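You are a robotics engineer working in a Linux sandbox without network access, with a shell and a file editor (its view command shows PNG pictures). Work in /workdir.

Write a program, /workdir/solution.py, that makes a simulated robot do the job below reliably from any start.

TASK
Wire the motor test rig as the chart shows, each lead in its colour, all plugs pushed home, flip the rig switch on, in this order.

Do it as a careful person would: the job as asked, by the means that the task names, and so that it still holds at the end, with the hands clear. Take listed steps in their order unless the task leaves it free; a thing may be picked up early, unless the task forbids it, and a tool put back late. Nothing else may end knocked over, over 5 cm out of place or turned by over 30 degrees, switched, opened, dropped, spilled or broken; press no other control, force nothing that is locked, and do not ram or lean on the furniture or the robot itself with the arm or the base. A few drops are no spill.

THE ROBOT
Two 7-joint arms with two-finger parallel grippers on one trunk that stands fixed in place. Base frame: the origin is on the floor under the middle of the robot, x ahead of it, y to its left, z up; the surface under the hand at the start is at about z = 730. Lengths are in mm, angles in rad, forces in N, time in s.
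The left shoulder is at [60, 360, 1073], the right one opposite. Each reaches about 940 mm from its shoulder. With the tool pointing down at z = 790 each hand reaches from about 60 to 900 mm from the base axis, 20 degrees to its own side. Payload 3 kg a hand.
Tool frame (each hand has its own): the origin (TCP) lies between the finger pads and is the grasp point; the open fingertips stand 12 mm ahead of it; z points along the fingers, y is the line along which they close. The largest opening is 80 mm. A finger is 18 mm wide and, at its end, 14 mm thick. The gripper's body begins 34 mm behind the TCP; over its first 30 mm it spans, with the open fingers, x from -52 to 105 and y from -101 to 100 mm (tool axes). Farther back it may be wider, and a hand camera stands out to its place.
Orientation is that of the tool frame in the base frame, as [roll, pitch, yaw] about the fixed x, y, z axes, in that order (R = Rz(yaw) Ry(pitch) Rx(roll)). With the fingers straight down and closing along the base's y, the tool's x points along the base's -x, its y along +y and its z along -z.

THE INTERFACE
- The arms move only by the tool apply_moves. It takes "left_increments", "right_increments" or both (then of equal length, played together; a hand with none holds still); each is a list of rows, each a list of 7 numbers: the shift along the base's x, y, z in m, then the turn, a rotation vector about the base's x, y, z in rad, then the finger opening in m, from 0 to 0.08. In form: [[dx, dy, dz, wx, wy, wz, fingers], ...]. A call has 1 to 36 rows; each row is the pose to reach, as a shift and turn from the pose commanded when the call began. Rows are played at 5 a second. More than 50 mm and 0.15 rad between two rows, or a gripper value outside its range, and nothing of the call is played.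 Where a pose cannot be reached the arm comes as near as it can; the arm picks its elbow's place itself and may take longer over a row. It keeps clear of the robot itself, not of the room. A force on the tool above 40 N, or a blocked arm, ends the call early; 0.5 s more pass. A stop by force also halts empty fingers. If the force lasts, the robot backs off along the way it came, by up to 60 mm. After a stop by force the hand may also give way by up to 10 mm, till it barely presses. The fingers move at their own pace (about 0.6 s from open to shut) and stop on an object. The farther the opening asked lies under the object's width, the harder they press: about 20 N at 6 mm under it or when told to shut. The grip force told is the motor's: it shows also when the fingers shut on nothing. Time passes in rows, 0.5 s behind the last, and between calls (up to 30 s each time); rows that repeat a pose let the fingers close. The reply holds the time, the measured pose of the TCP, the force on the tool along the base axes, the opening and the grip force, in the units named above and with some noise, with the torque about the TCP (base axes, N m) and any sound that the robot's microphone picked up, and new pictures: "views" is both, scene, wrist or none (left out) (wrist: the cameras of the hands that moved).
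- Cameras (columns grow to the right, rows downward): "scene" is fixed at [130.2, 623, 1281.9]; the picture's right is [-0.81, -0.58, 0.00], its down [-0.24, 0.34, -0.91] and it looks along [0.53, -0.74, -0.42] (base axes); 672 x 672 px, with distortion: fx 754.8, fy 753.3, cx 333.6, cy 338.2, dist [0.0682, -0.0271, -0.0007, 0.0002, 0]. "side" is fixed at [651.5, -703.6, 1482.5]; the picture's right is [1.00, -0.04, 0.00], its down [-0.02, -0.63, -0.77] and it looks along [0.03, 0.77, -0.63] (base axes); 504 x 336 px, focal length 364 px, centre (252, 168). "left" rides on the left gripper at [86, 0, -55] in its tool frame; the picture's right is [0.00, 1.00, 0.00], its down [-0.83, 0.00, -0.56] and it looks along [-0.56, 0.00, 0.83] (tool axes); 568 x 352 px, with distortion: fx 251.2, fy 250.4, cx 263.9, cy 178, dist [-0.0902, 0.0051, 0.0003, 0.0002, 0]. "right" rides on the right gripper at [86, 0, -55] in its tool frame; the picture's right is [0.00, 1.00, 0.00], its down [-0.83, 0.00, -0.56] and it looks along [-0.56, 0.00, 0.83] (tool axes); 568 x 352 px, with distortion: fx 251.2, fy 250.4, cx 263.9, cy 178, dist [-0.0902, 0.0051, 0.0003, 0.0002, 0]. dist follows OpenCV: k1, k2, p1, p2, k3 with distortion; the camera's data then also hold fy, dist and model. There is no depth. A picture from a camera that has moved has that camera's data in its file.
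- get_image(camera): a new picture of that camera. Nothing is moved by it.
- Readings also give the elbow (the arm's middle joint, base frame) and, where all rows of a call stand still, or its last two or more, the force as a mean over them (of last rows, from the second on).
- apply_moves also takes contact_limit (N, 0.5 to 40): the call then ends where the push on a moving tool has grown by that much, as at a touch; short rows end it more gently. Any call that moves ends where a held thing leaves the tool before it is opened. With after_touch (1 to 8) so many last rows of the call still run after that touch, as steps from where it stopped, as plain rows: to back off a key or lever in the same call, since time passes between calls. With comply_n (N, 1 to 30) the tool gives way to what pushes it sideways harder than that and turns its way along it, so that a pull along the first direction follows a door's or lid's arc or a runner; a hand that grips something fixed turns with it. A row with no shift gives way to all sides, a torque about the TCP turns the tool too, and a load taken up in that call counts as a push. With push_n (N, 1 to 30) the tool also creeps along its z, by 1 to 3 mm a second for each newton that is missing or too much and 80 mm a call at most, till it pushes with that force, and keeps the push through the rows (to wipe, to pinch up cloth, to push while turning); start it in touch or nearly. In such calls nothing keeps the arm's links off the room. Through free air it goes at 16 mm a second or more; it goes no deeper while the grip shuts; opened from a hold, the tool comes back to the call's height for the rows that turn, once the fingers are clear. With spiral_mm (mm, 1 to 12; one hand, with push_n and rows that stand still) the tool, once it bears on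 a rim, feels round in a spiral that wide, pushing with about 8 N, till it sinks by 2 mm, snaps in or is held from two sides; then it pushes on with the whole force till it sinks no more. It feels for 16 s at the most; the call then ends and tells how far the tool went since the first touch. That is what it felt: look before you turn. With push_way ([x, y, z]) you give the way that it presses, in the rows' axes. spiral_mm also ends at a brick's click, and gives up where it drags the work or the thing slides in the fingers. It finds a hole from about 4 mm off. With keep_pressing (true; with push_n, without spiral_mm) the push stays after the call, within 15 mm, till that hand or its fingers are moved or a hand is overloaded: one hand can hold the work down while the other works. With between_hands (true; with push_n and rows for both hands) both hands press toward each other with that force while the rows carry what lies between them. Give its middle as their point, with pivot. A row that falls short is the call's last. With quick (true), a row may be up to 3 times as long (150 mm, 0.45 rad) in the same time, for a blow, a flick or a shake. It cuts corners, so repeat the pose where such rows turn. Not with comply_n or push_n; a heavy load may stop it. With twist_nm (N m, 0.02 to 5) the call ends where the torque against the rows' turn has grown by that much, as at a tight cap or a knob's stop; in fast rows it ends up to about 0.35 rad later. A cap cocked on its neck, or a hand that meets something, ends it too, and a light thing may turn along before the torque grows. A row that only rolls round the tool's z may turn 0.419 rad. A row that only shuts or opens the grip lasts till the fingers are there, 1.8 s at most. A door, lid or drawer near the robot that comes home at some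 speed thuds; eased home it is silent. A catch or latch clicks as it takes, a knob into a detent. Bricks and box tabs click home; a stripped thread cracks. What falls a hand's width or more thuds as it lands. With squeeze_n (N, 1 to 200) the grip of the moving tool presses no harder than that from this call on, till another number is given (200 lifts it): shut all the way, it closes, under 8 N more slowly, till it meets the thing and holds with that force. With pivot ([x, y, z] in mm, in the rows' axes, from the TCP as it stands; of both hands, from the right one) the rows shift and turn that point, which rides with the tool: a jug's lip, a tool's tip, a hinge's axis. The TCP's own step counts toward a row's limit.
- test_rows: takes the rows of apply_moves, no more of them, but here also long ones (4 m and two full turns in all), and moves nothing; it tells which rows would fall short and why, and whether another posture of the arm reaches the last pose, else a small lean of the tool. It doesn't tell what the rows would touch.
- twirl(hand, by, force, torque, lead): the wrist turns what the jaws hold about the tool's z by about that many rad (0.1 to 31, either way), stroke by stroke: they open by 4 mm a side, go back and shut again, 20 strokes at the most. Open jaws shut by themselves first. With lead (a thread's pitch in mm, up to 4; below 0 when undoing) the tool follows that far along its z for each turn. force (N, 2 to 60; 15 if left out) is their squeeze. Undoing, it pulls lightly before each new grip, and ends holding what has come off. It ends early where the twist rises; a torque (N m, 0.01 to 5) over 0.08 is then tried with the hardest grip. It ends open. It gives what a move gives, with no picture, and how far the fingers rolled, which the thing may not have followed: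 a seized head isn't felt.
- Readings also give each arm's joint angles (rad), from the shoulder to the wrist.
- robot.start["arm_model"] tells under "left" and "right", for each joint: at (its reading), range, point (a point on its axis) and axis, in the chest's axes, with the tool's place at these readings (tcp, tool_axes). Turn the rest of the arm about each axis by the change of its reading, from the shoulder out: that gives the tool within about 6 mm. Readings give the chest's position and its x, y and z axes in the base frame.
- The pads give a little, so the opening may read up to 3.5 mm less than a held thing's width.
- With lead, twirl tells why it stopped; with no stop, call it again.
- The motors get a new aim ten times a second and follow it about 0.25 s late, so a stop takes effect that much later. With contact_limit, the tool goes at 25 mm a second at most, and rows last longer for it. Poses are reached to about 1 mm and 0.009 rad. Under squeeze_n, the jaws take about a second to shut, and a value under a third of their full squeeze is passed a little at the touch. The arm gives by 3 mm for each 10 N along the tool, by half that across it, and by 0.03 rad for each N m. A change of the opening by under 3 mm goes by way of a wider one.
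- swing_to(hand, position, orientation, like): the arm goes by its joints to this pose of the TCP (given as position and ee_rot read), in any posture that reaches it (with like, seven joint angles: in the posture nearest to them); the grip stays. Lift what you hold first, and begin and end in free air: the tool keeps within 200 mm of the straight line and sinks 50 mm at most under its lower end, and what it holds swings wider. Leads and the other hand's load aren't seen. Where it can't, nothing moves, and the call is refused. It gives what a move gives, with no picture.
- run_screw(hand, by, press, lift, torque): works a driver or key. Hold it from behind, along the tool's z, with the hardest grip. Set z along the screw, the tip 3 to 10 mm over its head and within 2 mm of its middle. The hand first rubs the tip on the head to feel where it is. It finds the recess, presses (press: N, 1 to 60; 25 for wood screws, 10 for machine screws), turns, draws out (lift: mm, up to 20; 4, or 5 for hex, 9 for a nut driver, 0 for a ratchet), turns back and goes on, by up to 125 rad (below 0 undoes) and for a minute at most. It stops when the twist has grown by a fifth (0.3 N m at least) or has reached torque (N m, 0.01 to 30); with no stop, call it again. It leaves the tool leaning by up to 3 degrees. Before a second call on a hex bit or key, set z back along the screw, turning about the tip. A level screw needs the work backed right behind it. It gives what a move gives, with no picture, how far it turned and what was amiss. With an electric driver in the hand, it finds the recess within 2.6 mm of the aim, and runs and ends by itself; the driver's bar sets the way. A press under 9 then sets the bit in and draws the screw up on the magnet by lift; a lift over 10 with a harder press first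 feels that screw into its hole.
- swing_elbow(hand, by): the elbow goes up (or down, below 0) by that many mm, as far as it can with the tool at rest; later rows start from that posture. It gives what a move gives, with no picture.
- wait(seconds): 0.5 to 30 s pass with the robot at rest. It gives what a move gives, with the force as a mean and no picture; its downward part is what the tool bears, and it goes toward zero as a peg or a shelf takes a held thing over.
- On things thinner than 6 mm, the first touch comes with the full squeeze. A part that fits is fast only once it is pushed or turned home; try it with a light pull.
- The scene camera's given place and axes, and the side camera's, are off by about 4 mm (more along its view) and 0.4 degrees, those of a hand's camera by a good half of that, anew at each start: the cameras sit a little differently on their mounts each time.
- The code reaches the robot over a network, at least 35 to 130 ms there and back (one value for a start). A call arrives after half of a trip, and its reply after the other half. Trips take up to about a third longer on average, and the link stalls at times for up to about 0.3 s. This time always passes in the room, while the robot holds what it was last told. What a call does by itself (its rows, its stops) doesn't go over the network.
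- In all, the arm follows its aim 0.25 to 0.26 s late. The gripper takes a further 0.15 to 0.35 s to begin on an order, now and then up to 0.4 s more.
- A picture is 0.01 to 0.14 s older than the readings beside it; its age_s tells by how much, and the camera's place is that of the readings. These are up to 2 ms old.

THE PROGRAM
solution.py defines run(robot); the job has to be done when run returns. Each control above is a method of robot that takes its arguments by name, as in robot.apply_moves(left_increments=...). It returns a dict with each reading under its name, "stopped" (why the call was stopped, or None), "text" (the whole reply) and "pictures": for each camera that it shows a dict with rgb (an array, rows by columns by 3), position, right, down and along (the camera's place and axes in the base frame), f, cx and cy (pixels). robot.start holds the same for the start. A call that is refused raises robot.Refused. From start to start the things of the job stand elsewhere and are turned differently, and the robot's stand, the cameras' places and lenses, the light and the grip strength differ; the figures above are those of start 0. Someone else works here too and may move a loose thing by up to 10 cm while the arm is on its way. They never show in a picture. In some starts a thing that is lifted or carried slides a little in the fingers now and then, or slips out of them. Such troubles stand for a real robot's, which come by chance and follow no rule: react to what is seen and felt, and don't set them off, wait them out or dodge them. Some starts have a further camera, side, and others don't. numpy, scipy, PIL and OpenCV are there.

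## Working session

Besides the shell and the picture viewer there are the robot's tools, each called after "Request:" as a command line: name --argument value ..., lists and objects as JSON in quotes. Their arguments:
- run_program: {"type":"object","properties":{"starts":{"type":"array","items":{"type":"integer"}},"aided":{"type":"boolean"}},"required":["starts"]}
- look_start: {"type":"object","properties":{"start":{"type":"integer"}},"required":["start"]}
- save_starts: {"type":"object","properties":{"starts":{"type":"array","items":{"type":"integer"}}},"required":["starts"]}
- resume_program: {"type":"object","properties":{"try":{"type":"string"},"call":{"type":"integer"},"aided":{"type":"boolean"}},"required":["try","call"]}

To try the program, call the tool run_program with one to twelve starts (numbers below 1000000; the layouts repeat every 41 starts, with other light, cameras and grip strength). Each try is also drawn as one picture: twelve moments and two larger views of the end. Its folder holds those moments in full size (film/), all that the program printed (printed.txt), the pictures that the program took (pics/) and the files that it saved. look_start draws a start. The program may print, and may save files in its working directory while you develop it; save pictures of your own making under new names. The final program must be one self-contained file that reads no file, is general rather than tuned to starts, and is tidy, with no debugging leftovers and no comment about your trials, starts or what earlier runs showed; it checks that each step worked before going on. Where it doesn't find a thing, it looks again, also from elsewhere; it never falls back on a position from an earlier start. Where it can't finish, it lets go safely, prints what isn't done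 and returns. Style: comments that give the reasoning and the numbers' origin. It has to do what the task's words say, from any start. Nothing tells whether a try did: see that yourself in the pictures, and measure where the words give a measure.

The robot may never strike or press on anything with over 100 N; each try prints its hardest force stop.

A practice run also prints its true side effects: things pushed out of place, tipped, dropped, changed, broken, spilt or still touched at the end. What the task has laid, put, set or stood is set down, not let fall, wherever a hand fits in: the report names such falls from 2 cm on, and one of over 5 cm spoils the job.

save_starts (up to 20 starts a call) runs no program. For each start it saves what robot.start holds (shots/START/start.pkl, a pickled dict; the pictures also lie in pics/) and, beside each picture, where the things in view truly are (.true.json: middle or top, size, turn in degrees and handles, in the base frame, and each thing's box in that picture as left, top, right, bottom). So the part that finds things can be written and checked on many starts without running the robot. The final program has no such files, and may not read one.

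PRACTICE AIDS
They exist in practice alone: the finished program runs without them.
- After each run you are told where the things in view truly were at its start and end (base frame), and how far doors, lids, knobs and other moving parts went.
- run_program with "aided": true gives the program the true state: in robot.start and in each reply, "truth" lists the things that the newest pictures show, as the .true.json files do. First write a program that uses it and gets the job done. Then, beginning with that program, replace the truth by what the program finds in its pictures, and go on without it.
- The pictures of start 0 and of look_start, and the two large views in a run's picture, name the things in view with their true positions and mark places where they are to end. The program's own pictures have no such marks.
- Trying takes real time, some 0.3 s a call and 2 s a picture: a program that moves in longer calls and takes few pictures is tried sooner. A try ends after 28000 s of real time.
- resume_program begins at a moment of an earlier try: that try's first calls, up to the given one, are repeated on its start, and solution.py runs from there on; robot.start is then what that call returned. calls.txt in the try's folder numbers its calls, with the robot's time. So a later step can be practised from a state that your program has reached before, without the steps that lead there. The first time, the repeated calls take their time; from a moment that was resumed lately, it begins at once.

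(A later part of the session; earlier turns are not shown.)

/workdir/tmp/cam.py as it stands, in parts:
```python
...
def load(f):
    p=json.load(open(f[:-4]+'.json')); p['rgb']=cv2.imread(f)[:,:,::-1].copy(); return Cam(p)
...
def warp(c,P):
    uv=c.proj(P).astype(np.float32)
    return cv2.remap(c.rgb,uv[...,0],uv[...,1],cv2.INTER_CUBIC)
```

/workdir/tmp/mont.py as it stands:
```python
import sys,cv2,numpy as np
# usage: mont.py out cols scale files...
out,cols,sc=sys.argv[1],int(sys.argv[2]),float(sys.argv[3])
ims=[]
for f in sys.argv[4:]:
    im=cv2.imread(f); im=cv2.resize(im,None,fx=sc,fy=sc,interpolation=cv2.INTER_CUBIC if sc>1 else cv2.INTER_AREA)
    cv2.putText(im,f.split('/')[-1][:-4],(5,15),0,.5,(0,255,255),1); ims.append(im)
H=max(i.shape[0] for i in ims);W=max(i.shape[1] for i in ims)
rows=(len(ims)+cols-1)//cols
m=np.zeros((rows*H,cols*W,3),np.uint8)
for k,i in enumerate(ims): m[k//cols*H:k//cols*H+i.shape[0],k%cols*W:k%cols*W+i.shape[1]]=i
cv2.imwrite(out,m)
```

```bash
cd /workdir; cut -c1-220 runs/004_start10/printed.txt | head -90; ls runs/004_start10/pics/*.png | xargs -n1 basename | tr '\n' ' '
```

```text
2.9 left [550. 217. 900.] err [1.8 1.  0.6] [-0.     0.001  0.001] F [0.7, -0.4, -0.6] g 80.0 0.1 None ["left joints allow a turn about the tool's z of"]
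5.1 right [554.3 -35.3 824.4] err [-1.3 -1.   1.2] [0.004 0.003 0.005] F [-0.4, -0.6, 0.5] g 29.7 0.0 None ["right joints allow a turn about the tool's z of"]
6.2 right [554.3 -35.3 759.4] err [-0.1 -0.1  0.3] [0.004 0.003 0.005] F [-0.4, 0.0, 0.1] g 29.7 0.1 None ["right joints allow a turn about the tool's z of"]
7.5 right [554.3 -35.3 744.4] err [-0.6  0.5  0.1] [0.004 0.003 0.005] F [-0.1, 0.6, -0.4] g 29.7 0.1 None ["right joints allow a turn about the tool's z of"]
8.8 right [554.3 -35.3 744.4] err [-0.6  0.5  0.3] [0.004 0.001 0.005] F [0.4, 0.4, -0.6] g 29.7 0.0 None ['left_mean force', 'right_mean force', "right joints allow a turn about the tool's z of"]
10.6 right [554.3 -35.3 744.4] err [-0.6  0.5  0.2] [ 0.004  0.001 -0.004] F [0.2, 0.7, -0.5] g 10.5 26.0 None ['left_mean force', 'right_mean force', "right joints allow a turn about the tool's z of"]
    [([566.0, 9.0, 736.0], 84.0, 90), ([561.0, -36.0, 736.0], 83.0, 91)]
t: 10.6
left_position: [551.4, 218.6, 900.9]
left_ee_rot: [-3.14, 0.599, 1.944]
left_force: [-0.5, 0.1, 0.0]
left_mean force: [-0.17, -0.03, -0.18]
left_ft_torque: [-0.01, -0.03, 0.01]
left_grip_width: 80.0
left_gripper_force: 0.0
left_joint angles: [0.489, 0.141, -0.258, 2.44, 1.25, 0.548, -2.059]
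left_elbow: [177.1, 320.9, 1373.5]
right_position: [553.7, -34.8, 744.6]
right_ee_rot: [3.138, 0.199, 3.032]
right_force: [0.2, 0.7, -0.5]
right_mean force: [0.06, -0.18, 0.2]
right_ft_torque: [-0.04, -0.02, 0.0]
right_grip_width: 10.5
right_gripper_force: 26.0
right_joint angles: [0.586, 0.679, -0.028, 2.089, -0.45, 0.239, 1.107]
right_elbow: [280.8, -215.8, 1269.8]
right joints allow a turn about the tool's z of: [2.094, -5.236]
chest position: [0.1, 0.1, 1073.2]
chest axes: [[1.0, 0.0, 0.0], [0.0, 1.0, 0.0], [0.0, 0.0, 1.0]]
12.0 right [554.3 -35.3 804.4] err [-0.9  0.3 -0.2] [ 0.004  0.003 -0.004] F [-0.2, 0.4, -0.8] g 10.5 25.7 None ["right joints allow a turn about the tool's z of"]
    [([566.0, 13.0, 736.0], 85.0, 90), ([561.0, -36.0, 795.0], 83.0, 91)]
13.4 right [620.8 -77.  791.8] err [-0.7  0.3  0.2] [ 0.004 -0.004  0.   ] F [0.1, 0.7, -0.8] g 10.5 25.9 None ["right joints allow a turn about the tool's z of"]
    [([570.0, 20.0, 736.0], 128.0, 90), ([627.0, -77.0, 783.0], 89.0, 91)]
15.0 right [636.8 -77.  791.8] err [-0.3  0.   0.4] [ 0.002 -0.006 -0.   ] F [0.1, -0.5, -0.1] g 10.5 25.7 None ["right joints allow a turn about the tool's z of"]
    [([571.0, 23.0, 736.0], 136.0, 90), ([644.0, -77.0, 783.0], 89.0, 91)]
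16.4 right [636.8 -77.  791.8] err [-0.3  0.1  0.5] [ 0.002 -0.006 -0.   ] F [0.3, 0.5, -0.4] g 10.5 25.8 None ['left_mean force', 'right_mean force', "right joints allow a turn about the tool's z of"]
17.6 right [638.8 -77.  791.8] err [0.2 0.5 0.5] [ 0.002 -0.006 -0.   ] F [0.4, -0.3, -0.8] g 10.5 26.6 None ['left_mean force', 'right_mean force', "right joints allow a turn about the tool's z of"]
    [([571.0, 23.0, 736.0], 136.0, 90), ([646.0, -77.0, 784.0], 89.0, 91)]
18.8 right [640.8 -77.  791.8] err [0.5 0.3 0.4] [ 0.002 -0.006 -0.   ] F [0.8, -0.1, -0.6] g 10.5 25.5 None ['left_mean force', 'right_mean force', "right joints allow a turn about the tool's z of"]
    [([571.0, 23.0, 736.0], 137.0, 90), ([648.0, -77.0, 783.0], 89.0, 91)]
20.0 right [642.8 -77.  791.8] err [ 0.4  0.2 -0.5] [ 0.002 -0.006 -0.001] F [0.2, -1.3, -0.3] g 10.5 26.4 None ['left_mean force', 'right_mean force', "right joints allow a turn about the tool's z of"]
    [([571.0, 24.0, 736.0], 138.0, 90), ([651.0, -77.0, 782.0], 89.0, 91)]
21.2 right [644.8 -77.  791.8] err [-0.4  0.2 -0.5] [ 0.002 -0.004 -0.   ] F [-1.9, 1.1, -0.1] g 10.5 25.7 None ['left_mean force', 'right_mean force', "right joints allow a turn about the tool's z of"]
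    [([571.0, 24.0, 736.0], 138.0, 90), ([651.0, -77.0, 782.0], 90.0, 91)]
22.5 right [646.8 -77.  791.8] err [ 0.4  0.2 -0.4] [ 0.001 -0.002 -0.001] F [-2.7, -0.7, 0.4] g 10.5 25.6 None ['left_mean force', 'right_mean force', "right joints allow a turn about the tool's z of"]
    [([572.0, 24.0, 736.0], 140.0, 90), ([654.0, -77.0, 783.0], 89.0, 91)]
23.7 right [648.8 -77.  791.8] err [-0.3  0.2 -0.3] [ 0.001 -0.002 -0.   ] F [-2.9, -1.6, 0.4] g 10.5 25.8 None ['left_mean force', 'right_mean force', "right joints allow a turn about the tool's z of"]
    [([572.0, 25.0, 736.0], 141.0, 90), ([656.0, -77.0, 783.0], 90.0, 91)]
24.9 right [650.8 -77.  791.8] err [-1.3  0.2 -0.5] [-0.001 -0.001 -0.001] F [-4.1, 0.2, 1.2] g 10.5 25.8 None ['left_mean force', 'right_mean force', "right joints allow a turn about the tool's z of"]
    [([572.0, 25.0, 736.0], 141.0, 90), ([657.0, -77.0, 783.0], 90.0, 91)]
26.1 right [652.8 -77.  791.8] err [-2.8  0.3 -0.2] [0.    0.003 0.002] F [-7.4, -0.7, 0.4] g 10.5 25.6 None ['left_mean force', 'right_mean force', "right joints allow a turn about the tool's z of"]
    [([572.0, 25.0, 736.0], 141.0, 90), ([657.0, -77.0, 783.0], 90.0, 91)]
27.3 right [654.8 -77.  791.8] err [-2.3  0.2 -0.2] [ 0.     0.003 -0.   ] F [-8.5, -0.4, 1.2] g 10.5 25.8 None ['left_mean force', 'right_mean force', "right joints allow a turn about the tool's z of"]
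    [([572.0, 25.0, 736.0], 142.0, 90), ([660.0, -77.0, 783.0], 90.0, 91)]
28.6 right [656.8 -77.  791.8] err [-2.7  0.1 -0.2] [ 0.     0.003 -0.   ] F [-8.4, -1.4, 0.3] g 10.5 25.9 None ['left_mean force', 'right_mean force', "right joints allow a turn about the tool's z of", 'heard']
    [([572.0, 25.0, 736.0], 143.0, 90), ([661.0, -77.0, 783.0], 90.0, 91)]
29.8 right [658.8 -77.  791.8] err [-3.7  0.1 -0.3] [0.001 0.005 0.002] F [-10.7, -1.0, 0.5] g 10.5 25.8 None ['left_mean force', 'right_mean force', "right joints allow a turn about the tool's z of"]
    [([572.0, 25.0, 736.0], 143.0, 90), ([662.0, -77.0, 783.0], 90.0, 91)]
31.0 right [660.8 -77.  791.8] err [-5.6  0.2 -0.3] [-0.002  0.007 -0.001] F [-18.1, -4.5, 4.4] g 10.5 25.4 None ['left_mean force', 'right_mean force', "right joints allow a turn about the tool's z of"]
    [([572.0, 25.0, 736.0], 143.0, 90), ([662.0, -77.0, 783.0], 90.0, 91)]
32.4 right [655.2 -76.8 791.5] err [0.5 0.9 0.1] [ 0.    -0.    -0.002] F [-0.4, -0.1, 0.0] g 25.1 0.1 None ['left_mean force', 'right_mean force', "right joints allow a turn about the tool's z of"]
    [([572.0, 25.0, 736.0], 143.0, 90), ([662.0, -77.0, 783.0], 90.0, 91)]
33.4 right [645.2 -76.8 841.5] err [ 0.3 -0.5  0.3] [ 0.    -0.    -0.002] F [0.1, -0.5, -0.6] g 25.1 0.1 None ["right joints allow a turn about the tool's z of"]
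    [([572.0, 25.0, 736.0], 143.0, 90), ([662.0, -77.0, 783.0], 90.0, 91)]
34.6 right [595.2 -76.8 911.5] err [ 0.2 -0.6  0.2] [-0.004 -0.002 -0.002] F [0.0, -0.3, -0.5] g 80.0 0.0 None ["right joints allow a turn about the tool's z of"]
    [([572.0, 25.0, 736.0], 143.0, 90), ([662.0, -77.0, 783.0], 90.0, 91)]
[{'name': 'red test lead', 'centre': [541.0, 169.0, 733.0], 'corners': [[479.0, 156.0, 732.0], [495.0, 129.0, 732.0], [618.0, 176.0, 736.0], [601.0, 218.0, 736.0]], 'top_z': 736.0}, {'name': 'red test plug', 'centre': [6
000_left.png 000_right.png 000_scene.png 000_side.png 002_right.png 004_right.png 005_right.png 007_right.png 007_scene.png 008_right.png 008_scene.png 009_right.png 009_scene.png 010_right.png 010_scene.png 013_scene.png 015_scene.png 017_scene.png 019_scene.png 021_scene.png 023_scene.png 024_left.png 025_right.png 026_right.png 026_scene.png 027_right.png 027_scene.png 028_right.png 028_scene.png 
```

```bash
cd /workdir; R=runs/004_start10; python3 tmp/mont.py tmp/a.png 3 1.15 $R/pics/{002,004,005,007,008,009,010,025}_right.png $R/pics/024_left.png $R/pics/{026,027,028}_right.png; python3 -c "
import pickle
for r in pickle.load(open('$R/log.pkl','rb')):
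    if 'heard' in r: print(r['t'],r['heard'])
"
```

```text
28.6 snap
```

View /workdir/tmp/a.png

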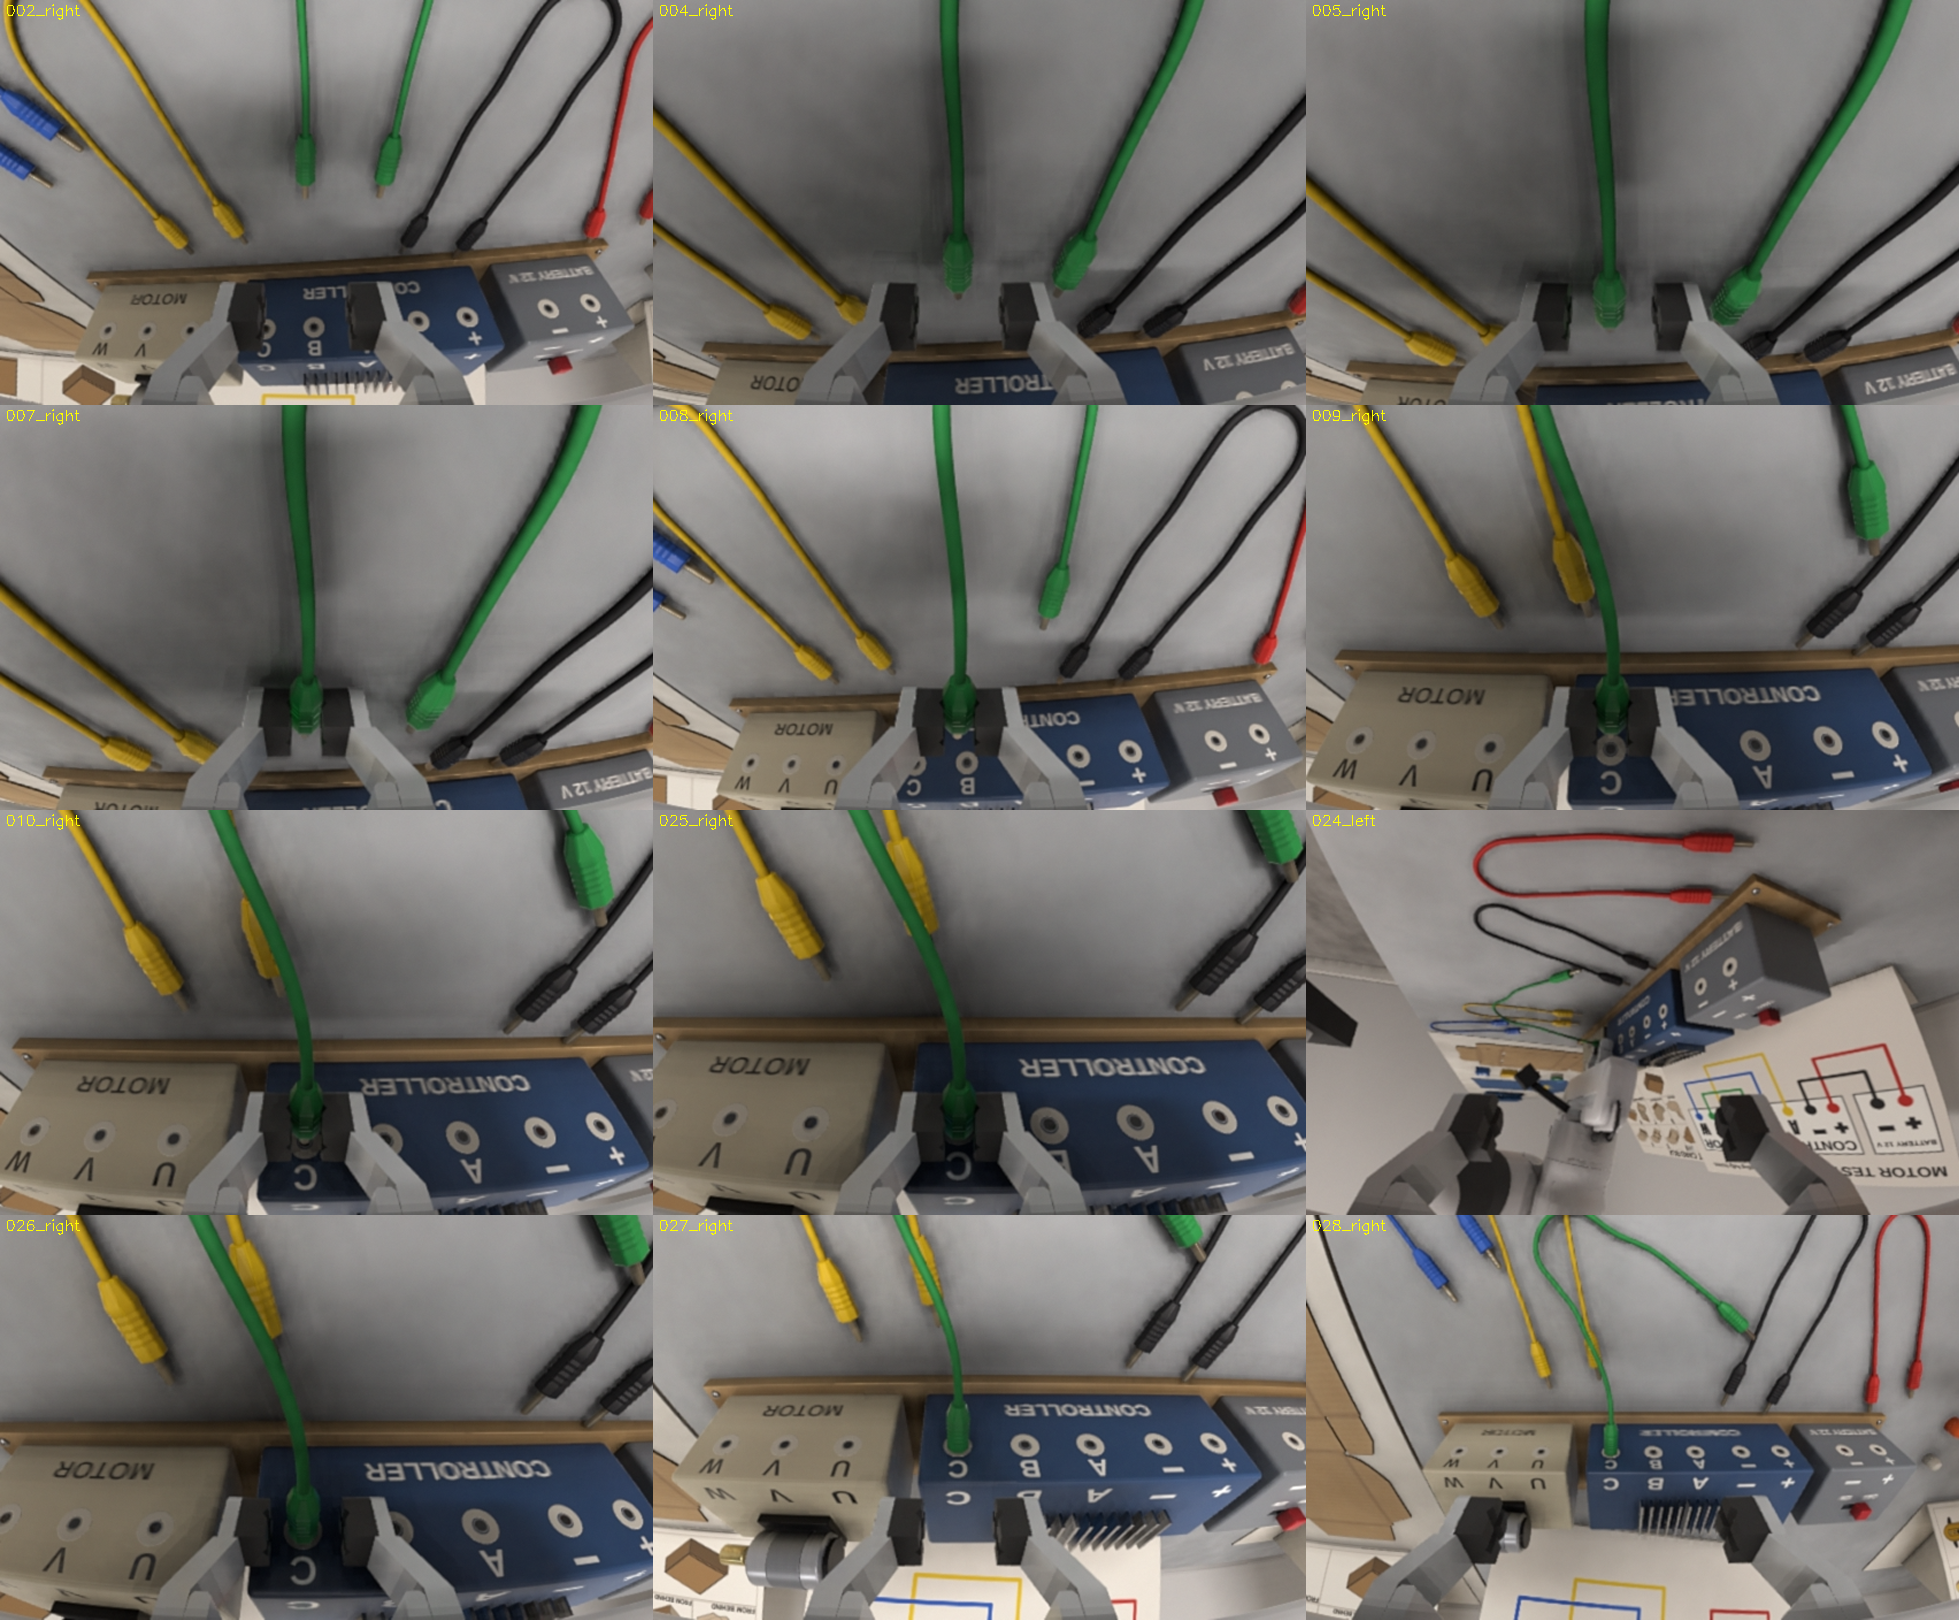

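```bash
cd /workdir; python3 - <<'E'
import sys; sys.path.insert(0,'tmp')
from cam import *
R='runs/003_start10/pics/'
c=load(R+'014_right.png'); print(c.p)
# left hand at 567.5,157.3,781.5 ; rectify on planes y=157 (centre) and y=57 (near end)
out=[]
for yy in (157,60):
    x,z=np.meshgrid(np.arange(440,680,.25),np.arange(960,740,-.25))
    w=warp(c,np.stack([x,np.full_like(x,yy),z],-1)).copy()
    for k in range(-120,101,20):
        cv2.line(w,(int((567.5+k-440)*4),0),(int((567.5+k-440)*4),880),(255,0,0) if k==0 else (0,200,255),1); cv2.putText(w,str(k),(int((567.5+k-440)*4),870),0,.5,(255,0,0))
    for k in range(-20,180,20):
        cv2.line(w,(0,int((960-781.5-k)*4)),(960,int((960-781.5-k)*4)),(255,0,0) if k==0 else (0,200,255),1); cv2.putText(w,str(k),(0,int((960-781.5-k)*4)),0,.5,(255,0,0))
    out.append(w)
top=np.hstack(out)
out=[]
c=load('runs/004_start10/pics/028_right.png');c2=load(R+'007_left.png');c3=load('runs/004_start10/pics/024_left.png')
for cc,zz in ((c,806),(c,738)):
    y,x=np.meshgrid(np.arange(220,-260,-.25),np.arange(780,640,-.25))
    w=warp(cc,np.stack([x,y,np.full_like(x,zz)],-1)).copy()
    for k in range(-20,101,20):
        cv2.line(w,(0,int((780-670-k)*4)),(1920,int((780-670-k)*4)),(0,200,255),1); cv2.putText(w,str(k),(0,int((780-670-k)*4)),0,.5,(255,0,0))
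    for k in range(-400,61,20):
        cv2.putText(w,'|'+str(k),(int((220-157-k)*4),550),0,.5,(255,0,0))
    out.append(w)
cv2.imwrite('tmp/a.png',np.vstack([top]+out)[:,:,::-1])
E
```

```text
[ 571.2 -143.7  847. ]
```

View /workdir/tmp/a.png

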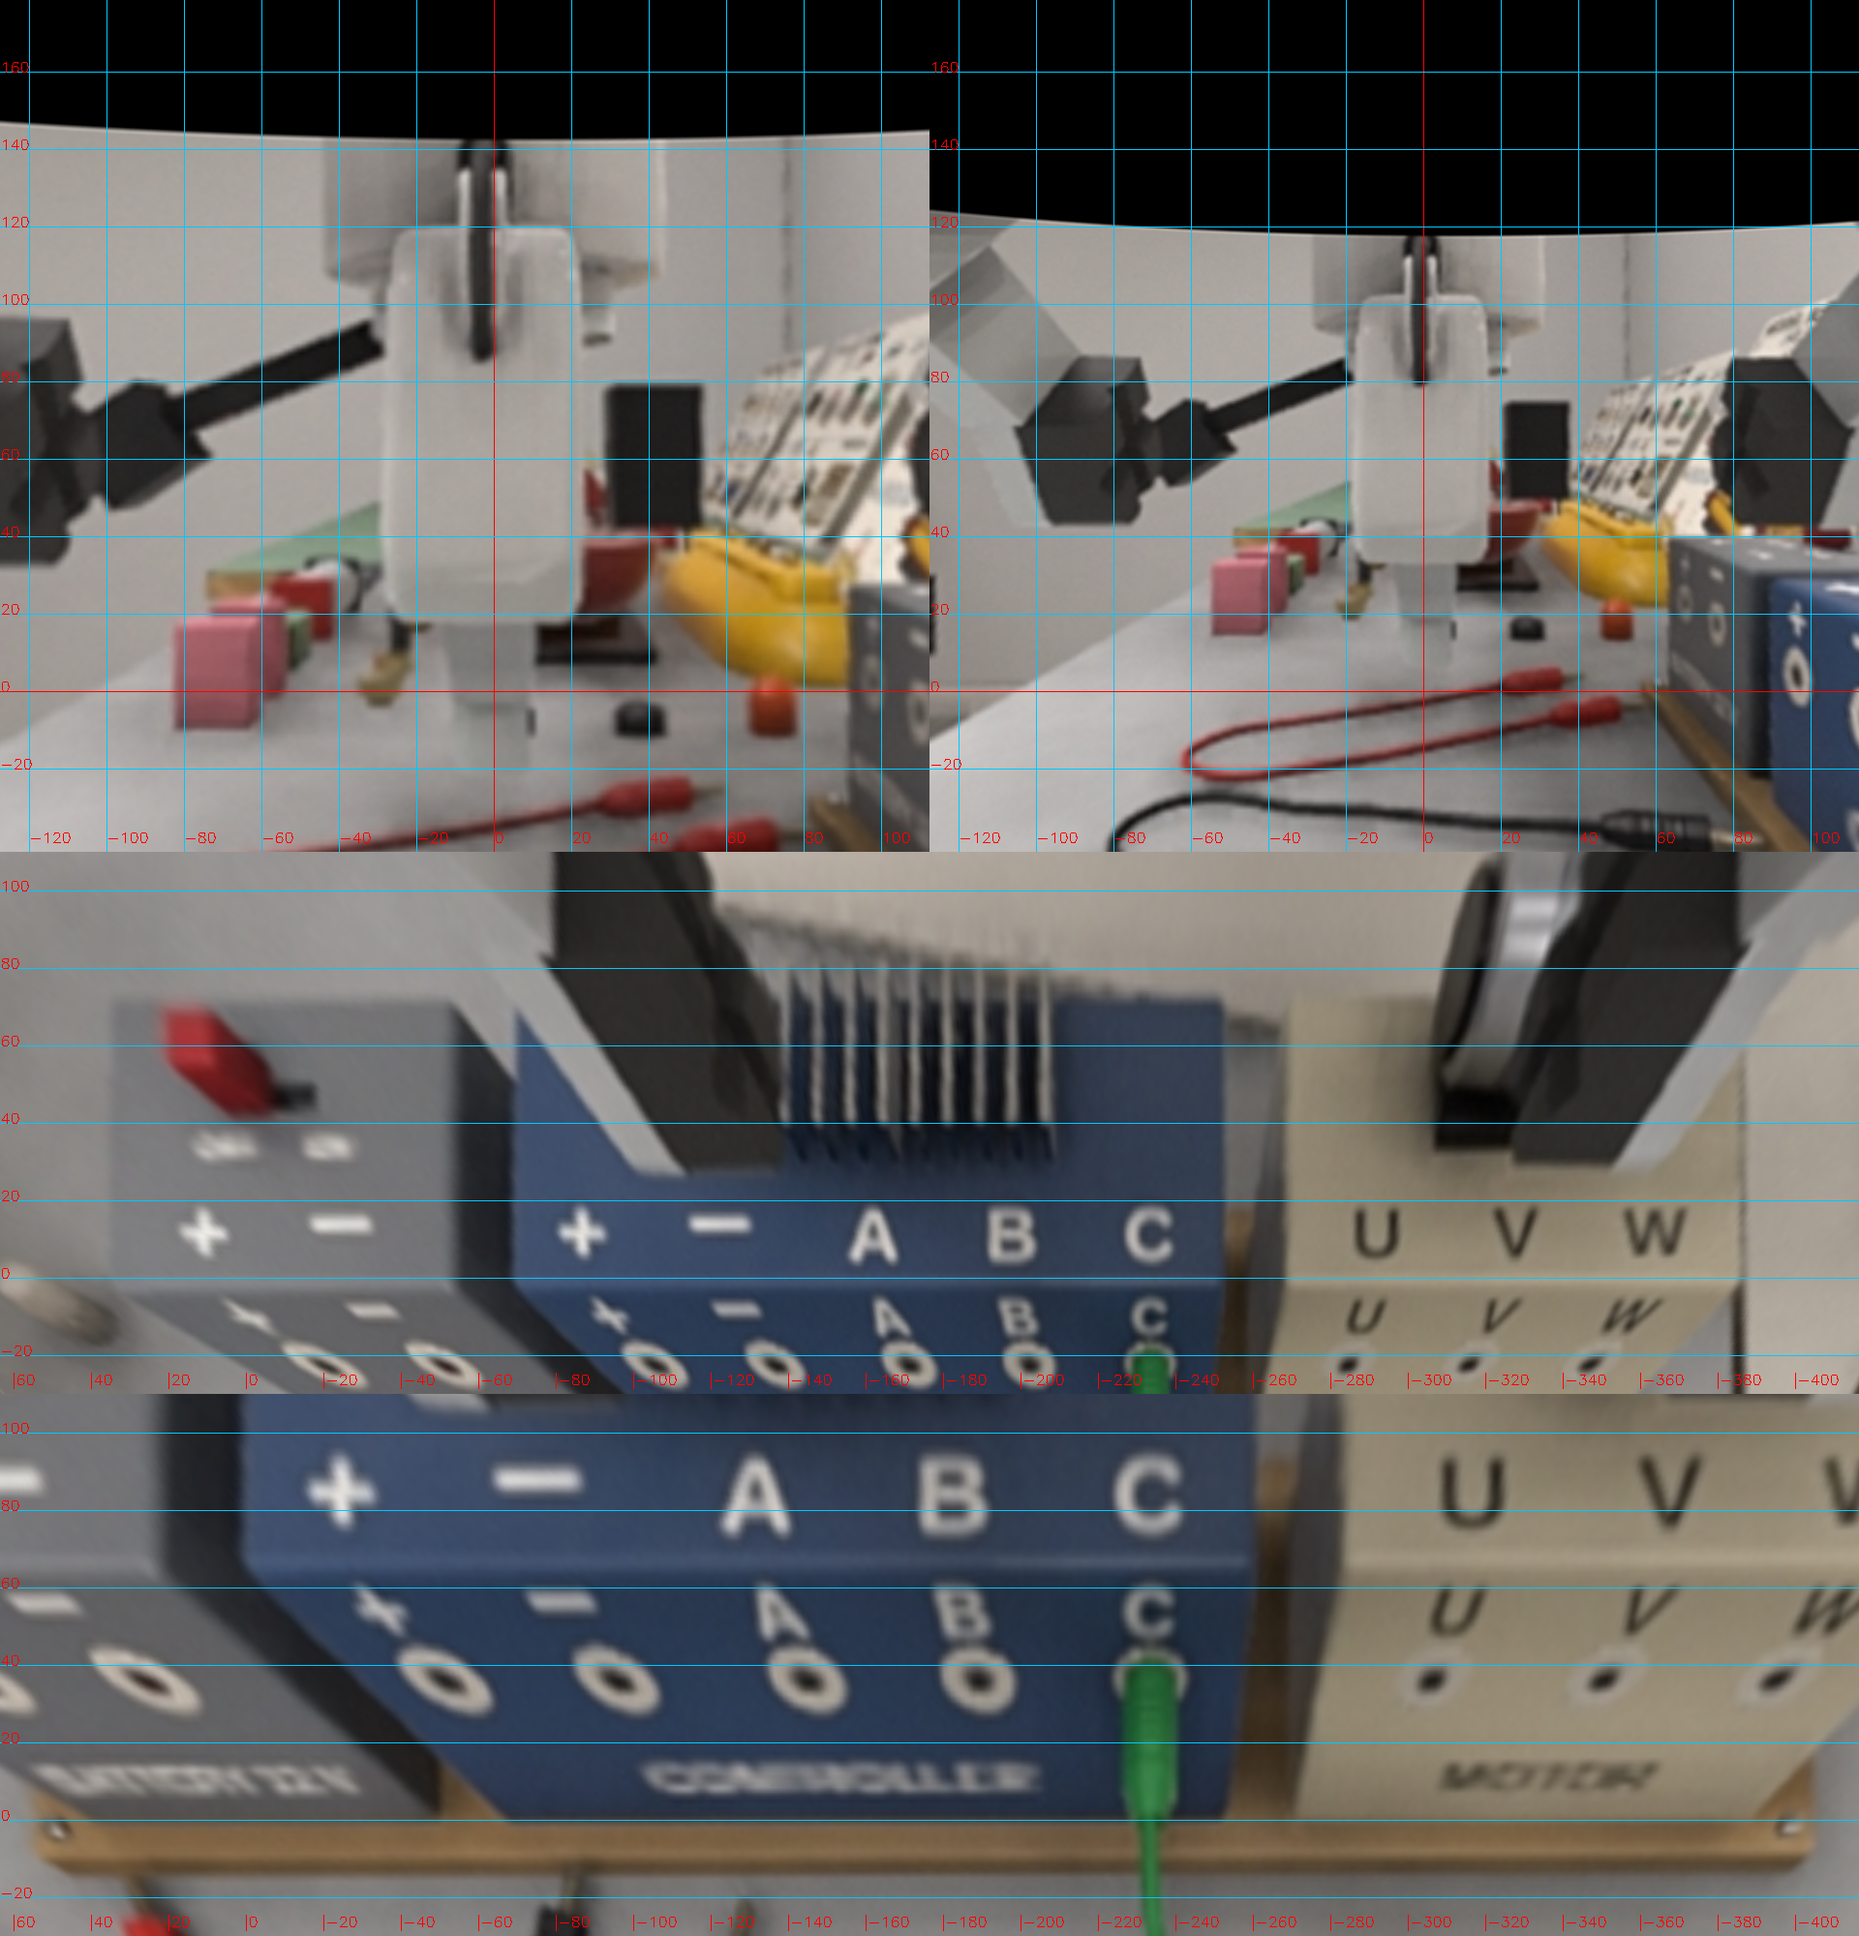

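```bash
cd /workdir; cat > solution.py <<'E'
import numpy as np, pickle, time
from scipy.spatial.transform import Rotation as Rot
DOWN=np.array([[-1,0,0],[0,1,0],[0,0,-1.]])
def ori(yaw,tilt):
    return Rot.from_euler('z',yaw).as_matrix()@Rot.from_euler('y',-tilt).as_matrix()@DOWN
SY=[13,-23,-86,-122,-162,-198,-234,-293,-329,-365]
W={'red':(0,2),'black':(1,3),'yellow':(4,7),'blue':(5,9),'green':(6,8)}
def run(robot):
    st={'r':robot.start,'truth':{}}
    log=[]
    def pose(h):
        r=st['r']; return np.array(r[h+'_position']),Rot.from_euler('xyz',r[h+'_ee_rot']).as_matrix()
    cmd={h:pose(h) for h in ('left','right')}
    def move(h,p,R,g=0.08,views='none',hold=0,step=40,tag='',**kw):
        p0,R0=cmd[h]; d=np.array(p)-p0; w=Rot.from_matrix(R@R0.T).as_rotvec()
        n=int(max(np.linalg.norm(d)/step,np.linalg.norm(w)/0.13))+1
        rows=[[*(d*k/n/1000),*(w*k/n),g] for k in range(1,n+1)]
        rows+=[rows[-1]]*hold
        r=robot.apply_moves(**{h+'_increments':rows},views=views,**kw); st['r']=r
        r['tag']=tag; r['hand']=h
        if views!='none': log.append(r)
        cmd[h]=(np.array(p,float),R)
        e=pose(h)[0]-p; ew=Rot.from_matrix(pose(h)[1]@R.T).as_rotvec()
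        if r['stopped'] or np.linalg.norm(e)>12 or 'push_n' in kw: cmd[h]=pose(h)
        if r['stopped'] or np.linalg.norm(e)>4 or tag in('grip','push'):
          print(r['t'],tag,h,np.round(p,1),'err',e.round(1),ew.round(3),'F',r[h+'_force'],'g',r[h+'_grip_width'],r[h+'_gripper_force'],r['stopped'],r.get('heard'),r[h+'_joint angles'])
        return r
    def plugs(c,tr):
        lead=[x for x in tr if x['name']==c+' test lead'][0]
        out=[]
        for x in tr:
            if x['name']==c+' test plug':
                a=np.radians(x['yaw']-90); d=np.array([np.cos(a),np.sin(a),0]); p=np.array(x['centre'])
                f=lambda q:min(np.linalg.norm(q-k) for k in lead['corners'])
                if f(p+21*d)<f(p-21*d) or (min(f(p+21*d),f(p-21*d))>6 and d[0]<-0.5): a+=np.pi
                out.append((p,(a+np.pi)%(2*np.pi)-np.pi,x['tilt']))
        return out
    sw=[x for x in robot.start['truth'] if 'switch' in x['name']][0]
    o=np.array([sw['centre'][0]-50,sw['centre'][1],0])
    def park(h):
        s=1 if h=='left' else -1
        move(h,[430,s*430,1000],ori(0,0))
    def campose(c,yaw,T):
        R=ori(yaw,T); return np.array(c)-R@[86,0,-55],R
    park('left');park('right')
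    print(robot.test_rows(left_increments=[[0.5,-0.6,-0.2,0,0,0,0.08]]))
    print(robot.test_rows(left_increments=[[0.1,-0.3,-0.2,0,0,0,0.08]]))
    cur=None
    def use(h):
        nonlocal cur
        if cur and cur!=h: park(cur)
        cur=h
    for h in ('left','right'):
        use(h); s=1 if h=='left' else -1
        yc=o[1]-175+s*80
        move(h,*campose([330,s*60,1020],0,0.1),views='wrist',tag='over')
        for yaw,T,D in ((0,0.25,190),(0.6,0.15,170),(-0.6,0.15,170),(0,-0.25,200)):
            R=ori(yaw,T); ax=R@[-0.44,0,0.9]
            move(h,*campose(np.array([o[0],yc,783])-ax*D,yaw,T),views='wrist',tag='cal',hold=1)
    T=0.2
    for c in ('green','yellow','blue','black','red'):
        todo=list(W[c])
        while todo:
            ym=o[1]+np.mean([SY[k] for k in W[c]])
            h='left' if ym>0 else 'right'
            use(h)
            for dy,dx in ((70,-190),(-70,-150)):
                r=move(h,*campose([o[0]+dx,ym+dy,960],0,-0.35),views='wrist',tag='survey',hold=1)
            tr=robot.get_image(camera='scene')['truth']
            pl=[p for p in plugs(c,tr) if p[0][2]<770]
            print(c,[((p[0]-o).tolist(),int(np.degrees(p[1])),p[2]) for p in pl])
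            if len(pl)!=len(todo): print('lost'); break
            pl.sort(key=lambda p:-p[0][1])
            def cost(i):
                p,a,_=pl[i]
                return abs(p[1]-o[1]-SY[todo[i]])+3*max(0,p[0]+100*abs(np.sin(a))+25-o[0])
            i=min(range(len(pl)),key=cost)
            p,a,_=pl[i]; k=todo.pop(i)
            h='left' if p[1]+o[1]+SY[k]>0 else 'right'
            use(h)
            for ag in np.linspace(a,0,8):
                if p[0]+100*abs(np.sin(ag))+15<o[0] or abs(ag-a)>0.5: break
            d=np.array([np.cos(ag),np.sin(ag),0]); p[2]=735.6
            G=p-d*(5+8.5*np.tan(T))+[0,0,8.8]
            move(h,G+[0,0,90],ori(ag,T),g=.024,views='wrist',tag='hover',hold=1)
            r=move(h,G,ori(ag,T),g=.024,step=15,contact_limit=8,tag='down')
            G=cmd[h][0]
            r=move(h,G,ori(ag,T),g=0,hold=2,views='wrist',tag='grip')
            move(h,G+[-10,0,65],ori(ag,T),g=0,step=20,tag='lift')
            S=o+[0,SY[k],783]
            off=np.array([22.5+5+8.5*np.tan(T),0,-8.8])
            move(h,S-off+[-25,0,18],ori(0,T),g=0,step=20,tag='carry')
            r=move(h,S-off+[-6,0,0],ori(0,T),g=0,step=10,hold=1,views='wrist',tag='pre')
            print('   in hand',[((x[0]-S).tolist(),int(np.degrees(x[1])),x[2]) for x in plugs(c,r['truth']) if x[0][2]>770])
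            r=move(h,cmd[h][0],ori(0,T),g=0,hold=10,push_n=16,push_way=[1,0,0],spiral_mm=4,tag='push')
            print('   ',[l for l in r['text'].split('\n') if not l.startswith(('left','right','chest','t:'))])
            p=pose(h)[0]
            move(h,p+[-1,0,0],ori(0,T),g=.022,hold=1)
            r=move(h,p+[-10,0,60],ori(0,T),g=.022,views='wrist',tag='after',step=25)
            print('   after',[((x[0]-S).tolist(),int(np.degrees(x[1])),x[2]) for x in plugs(c,r['truth'])])
    use('left'); h='left'
    K=o+[50,0,0]
    move(h,K+[0,25,880],ori(0,0.3),g=0,views='both',tag='sw')
    move(h,K+[0,25,823],ori(0,0.3),g=0,views='wrist',tag='sw',step=10)
    for k in range(22,4,-2):
        r=move(h,K+[0,k,823],ori(0,0.3),g=0,hold=2,tag='push')
        if abs(r['left_force'][1])>12: break
    move(h,K+[0,25,880],ori(0,0.3),g=0,views='both',tag='sw')
    park(h)
    pickle.dump(log,open('log.pkl','wb'))
E
```

```text
(no output)
```

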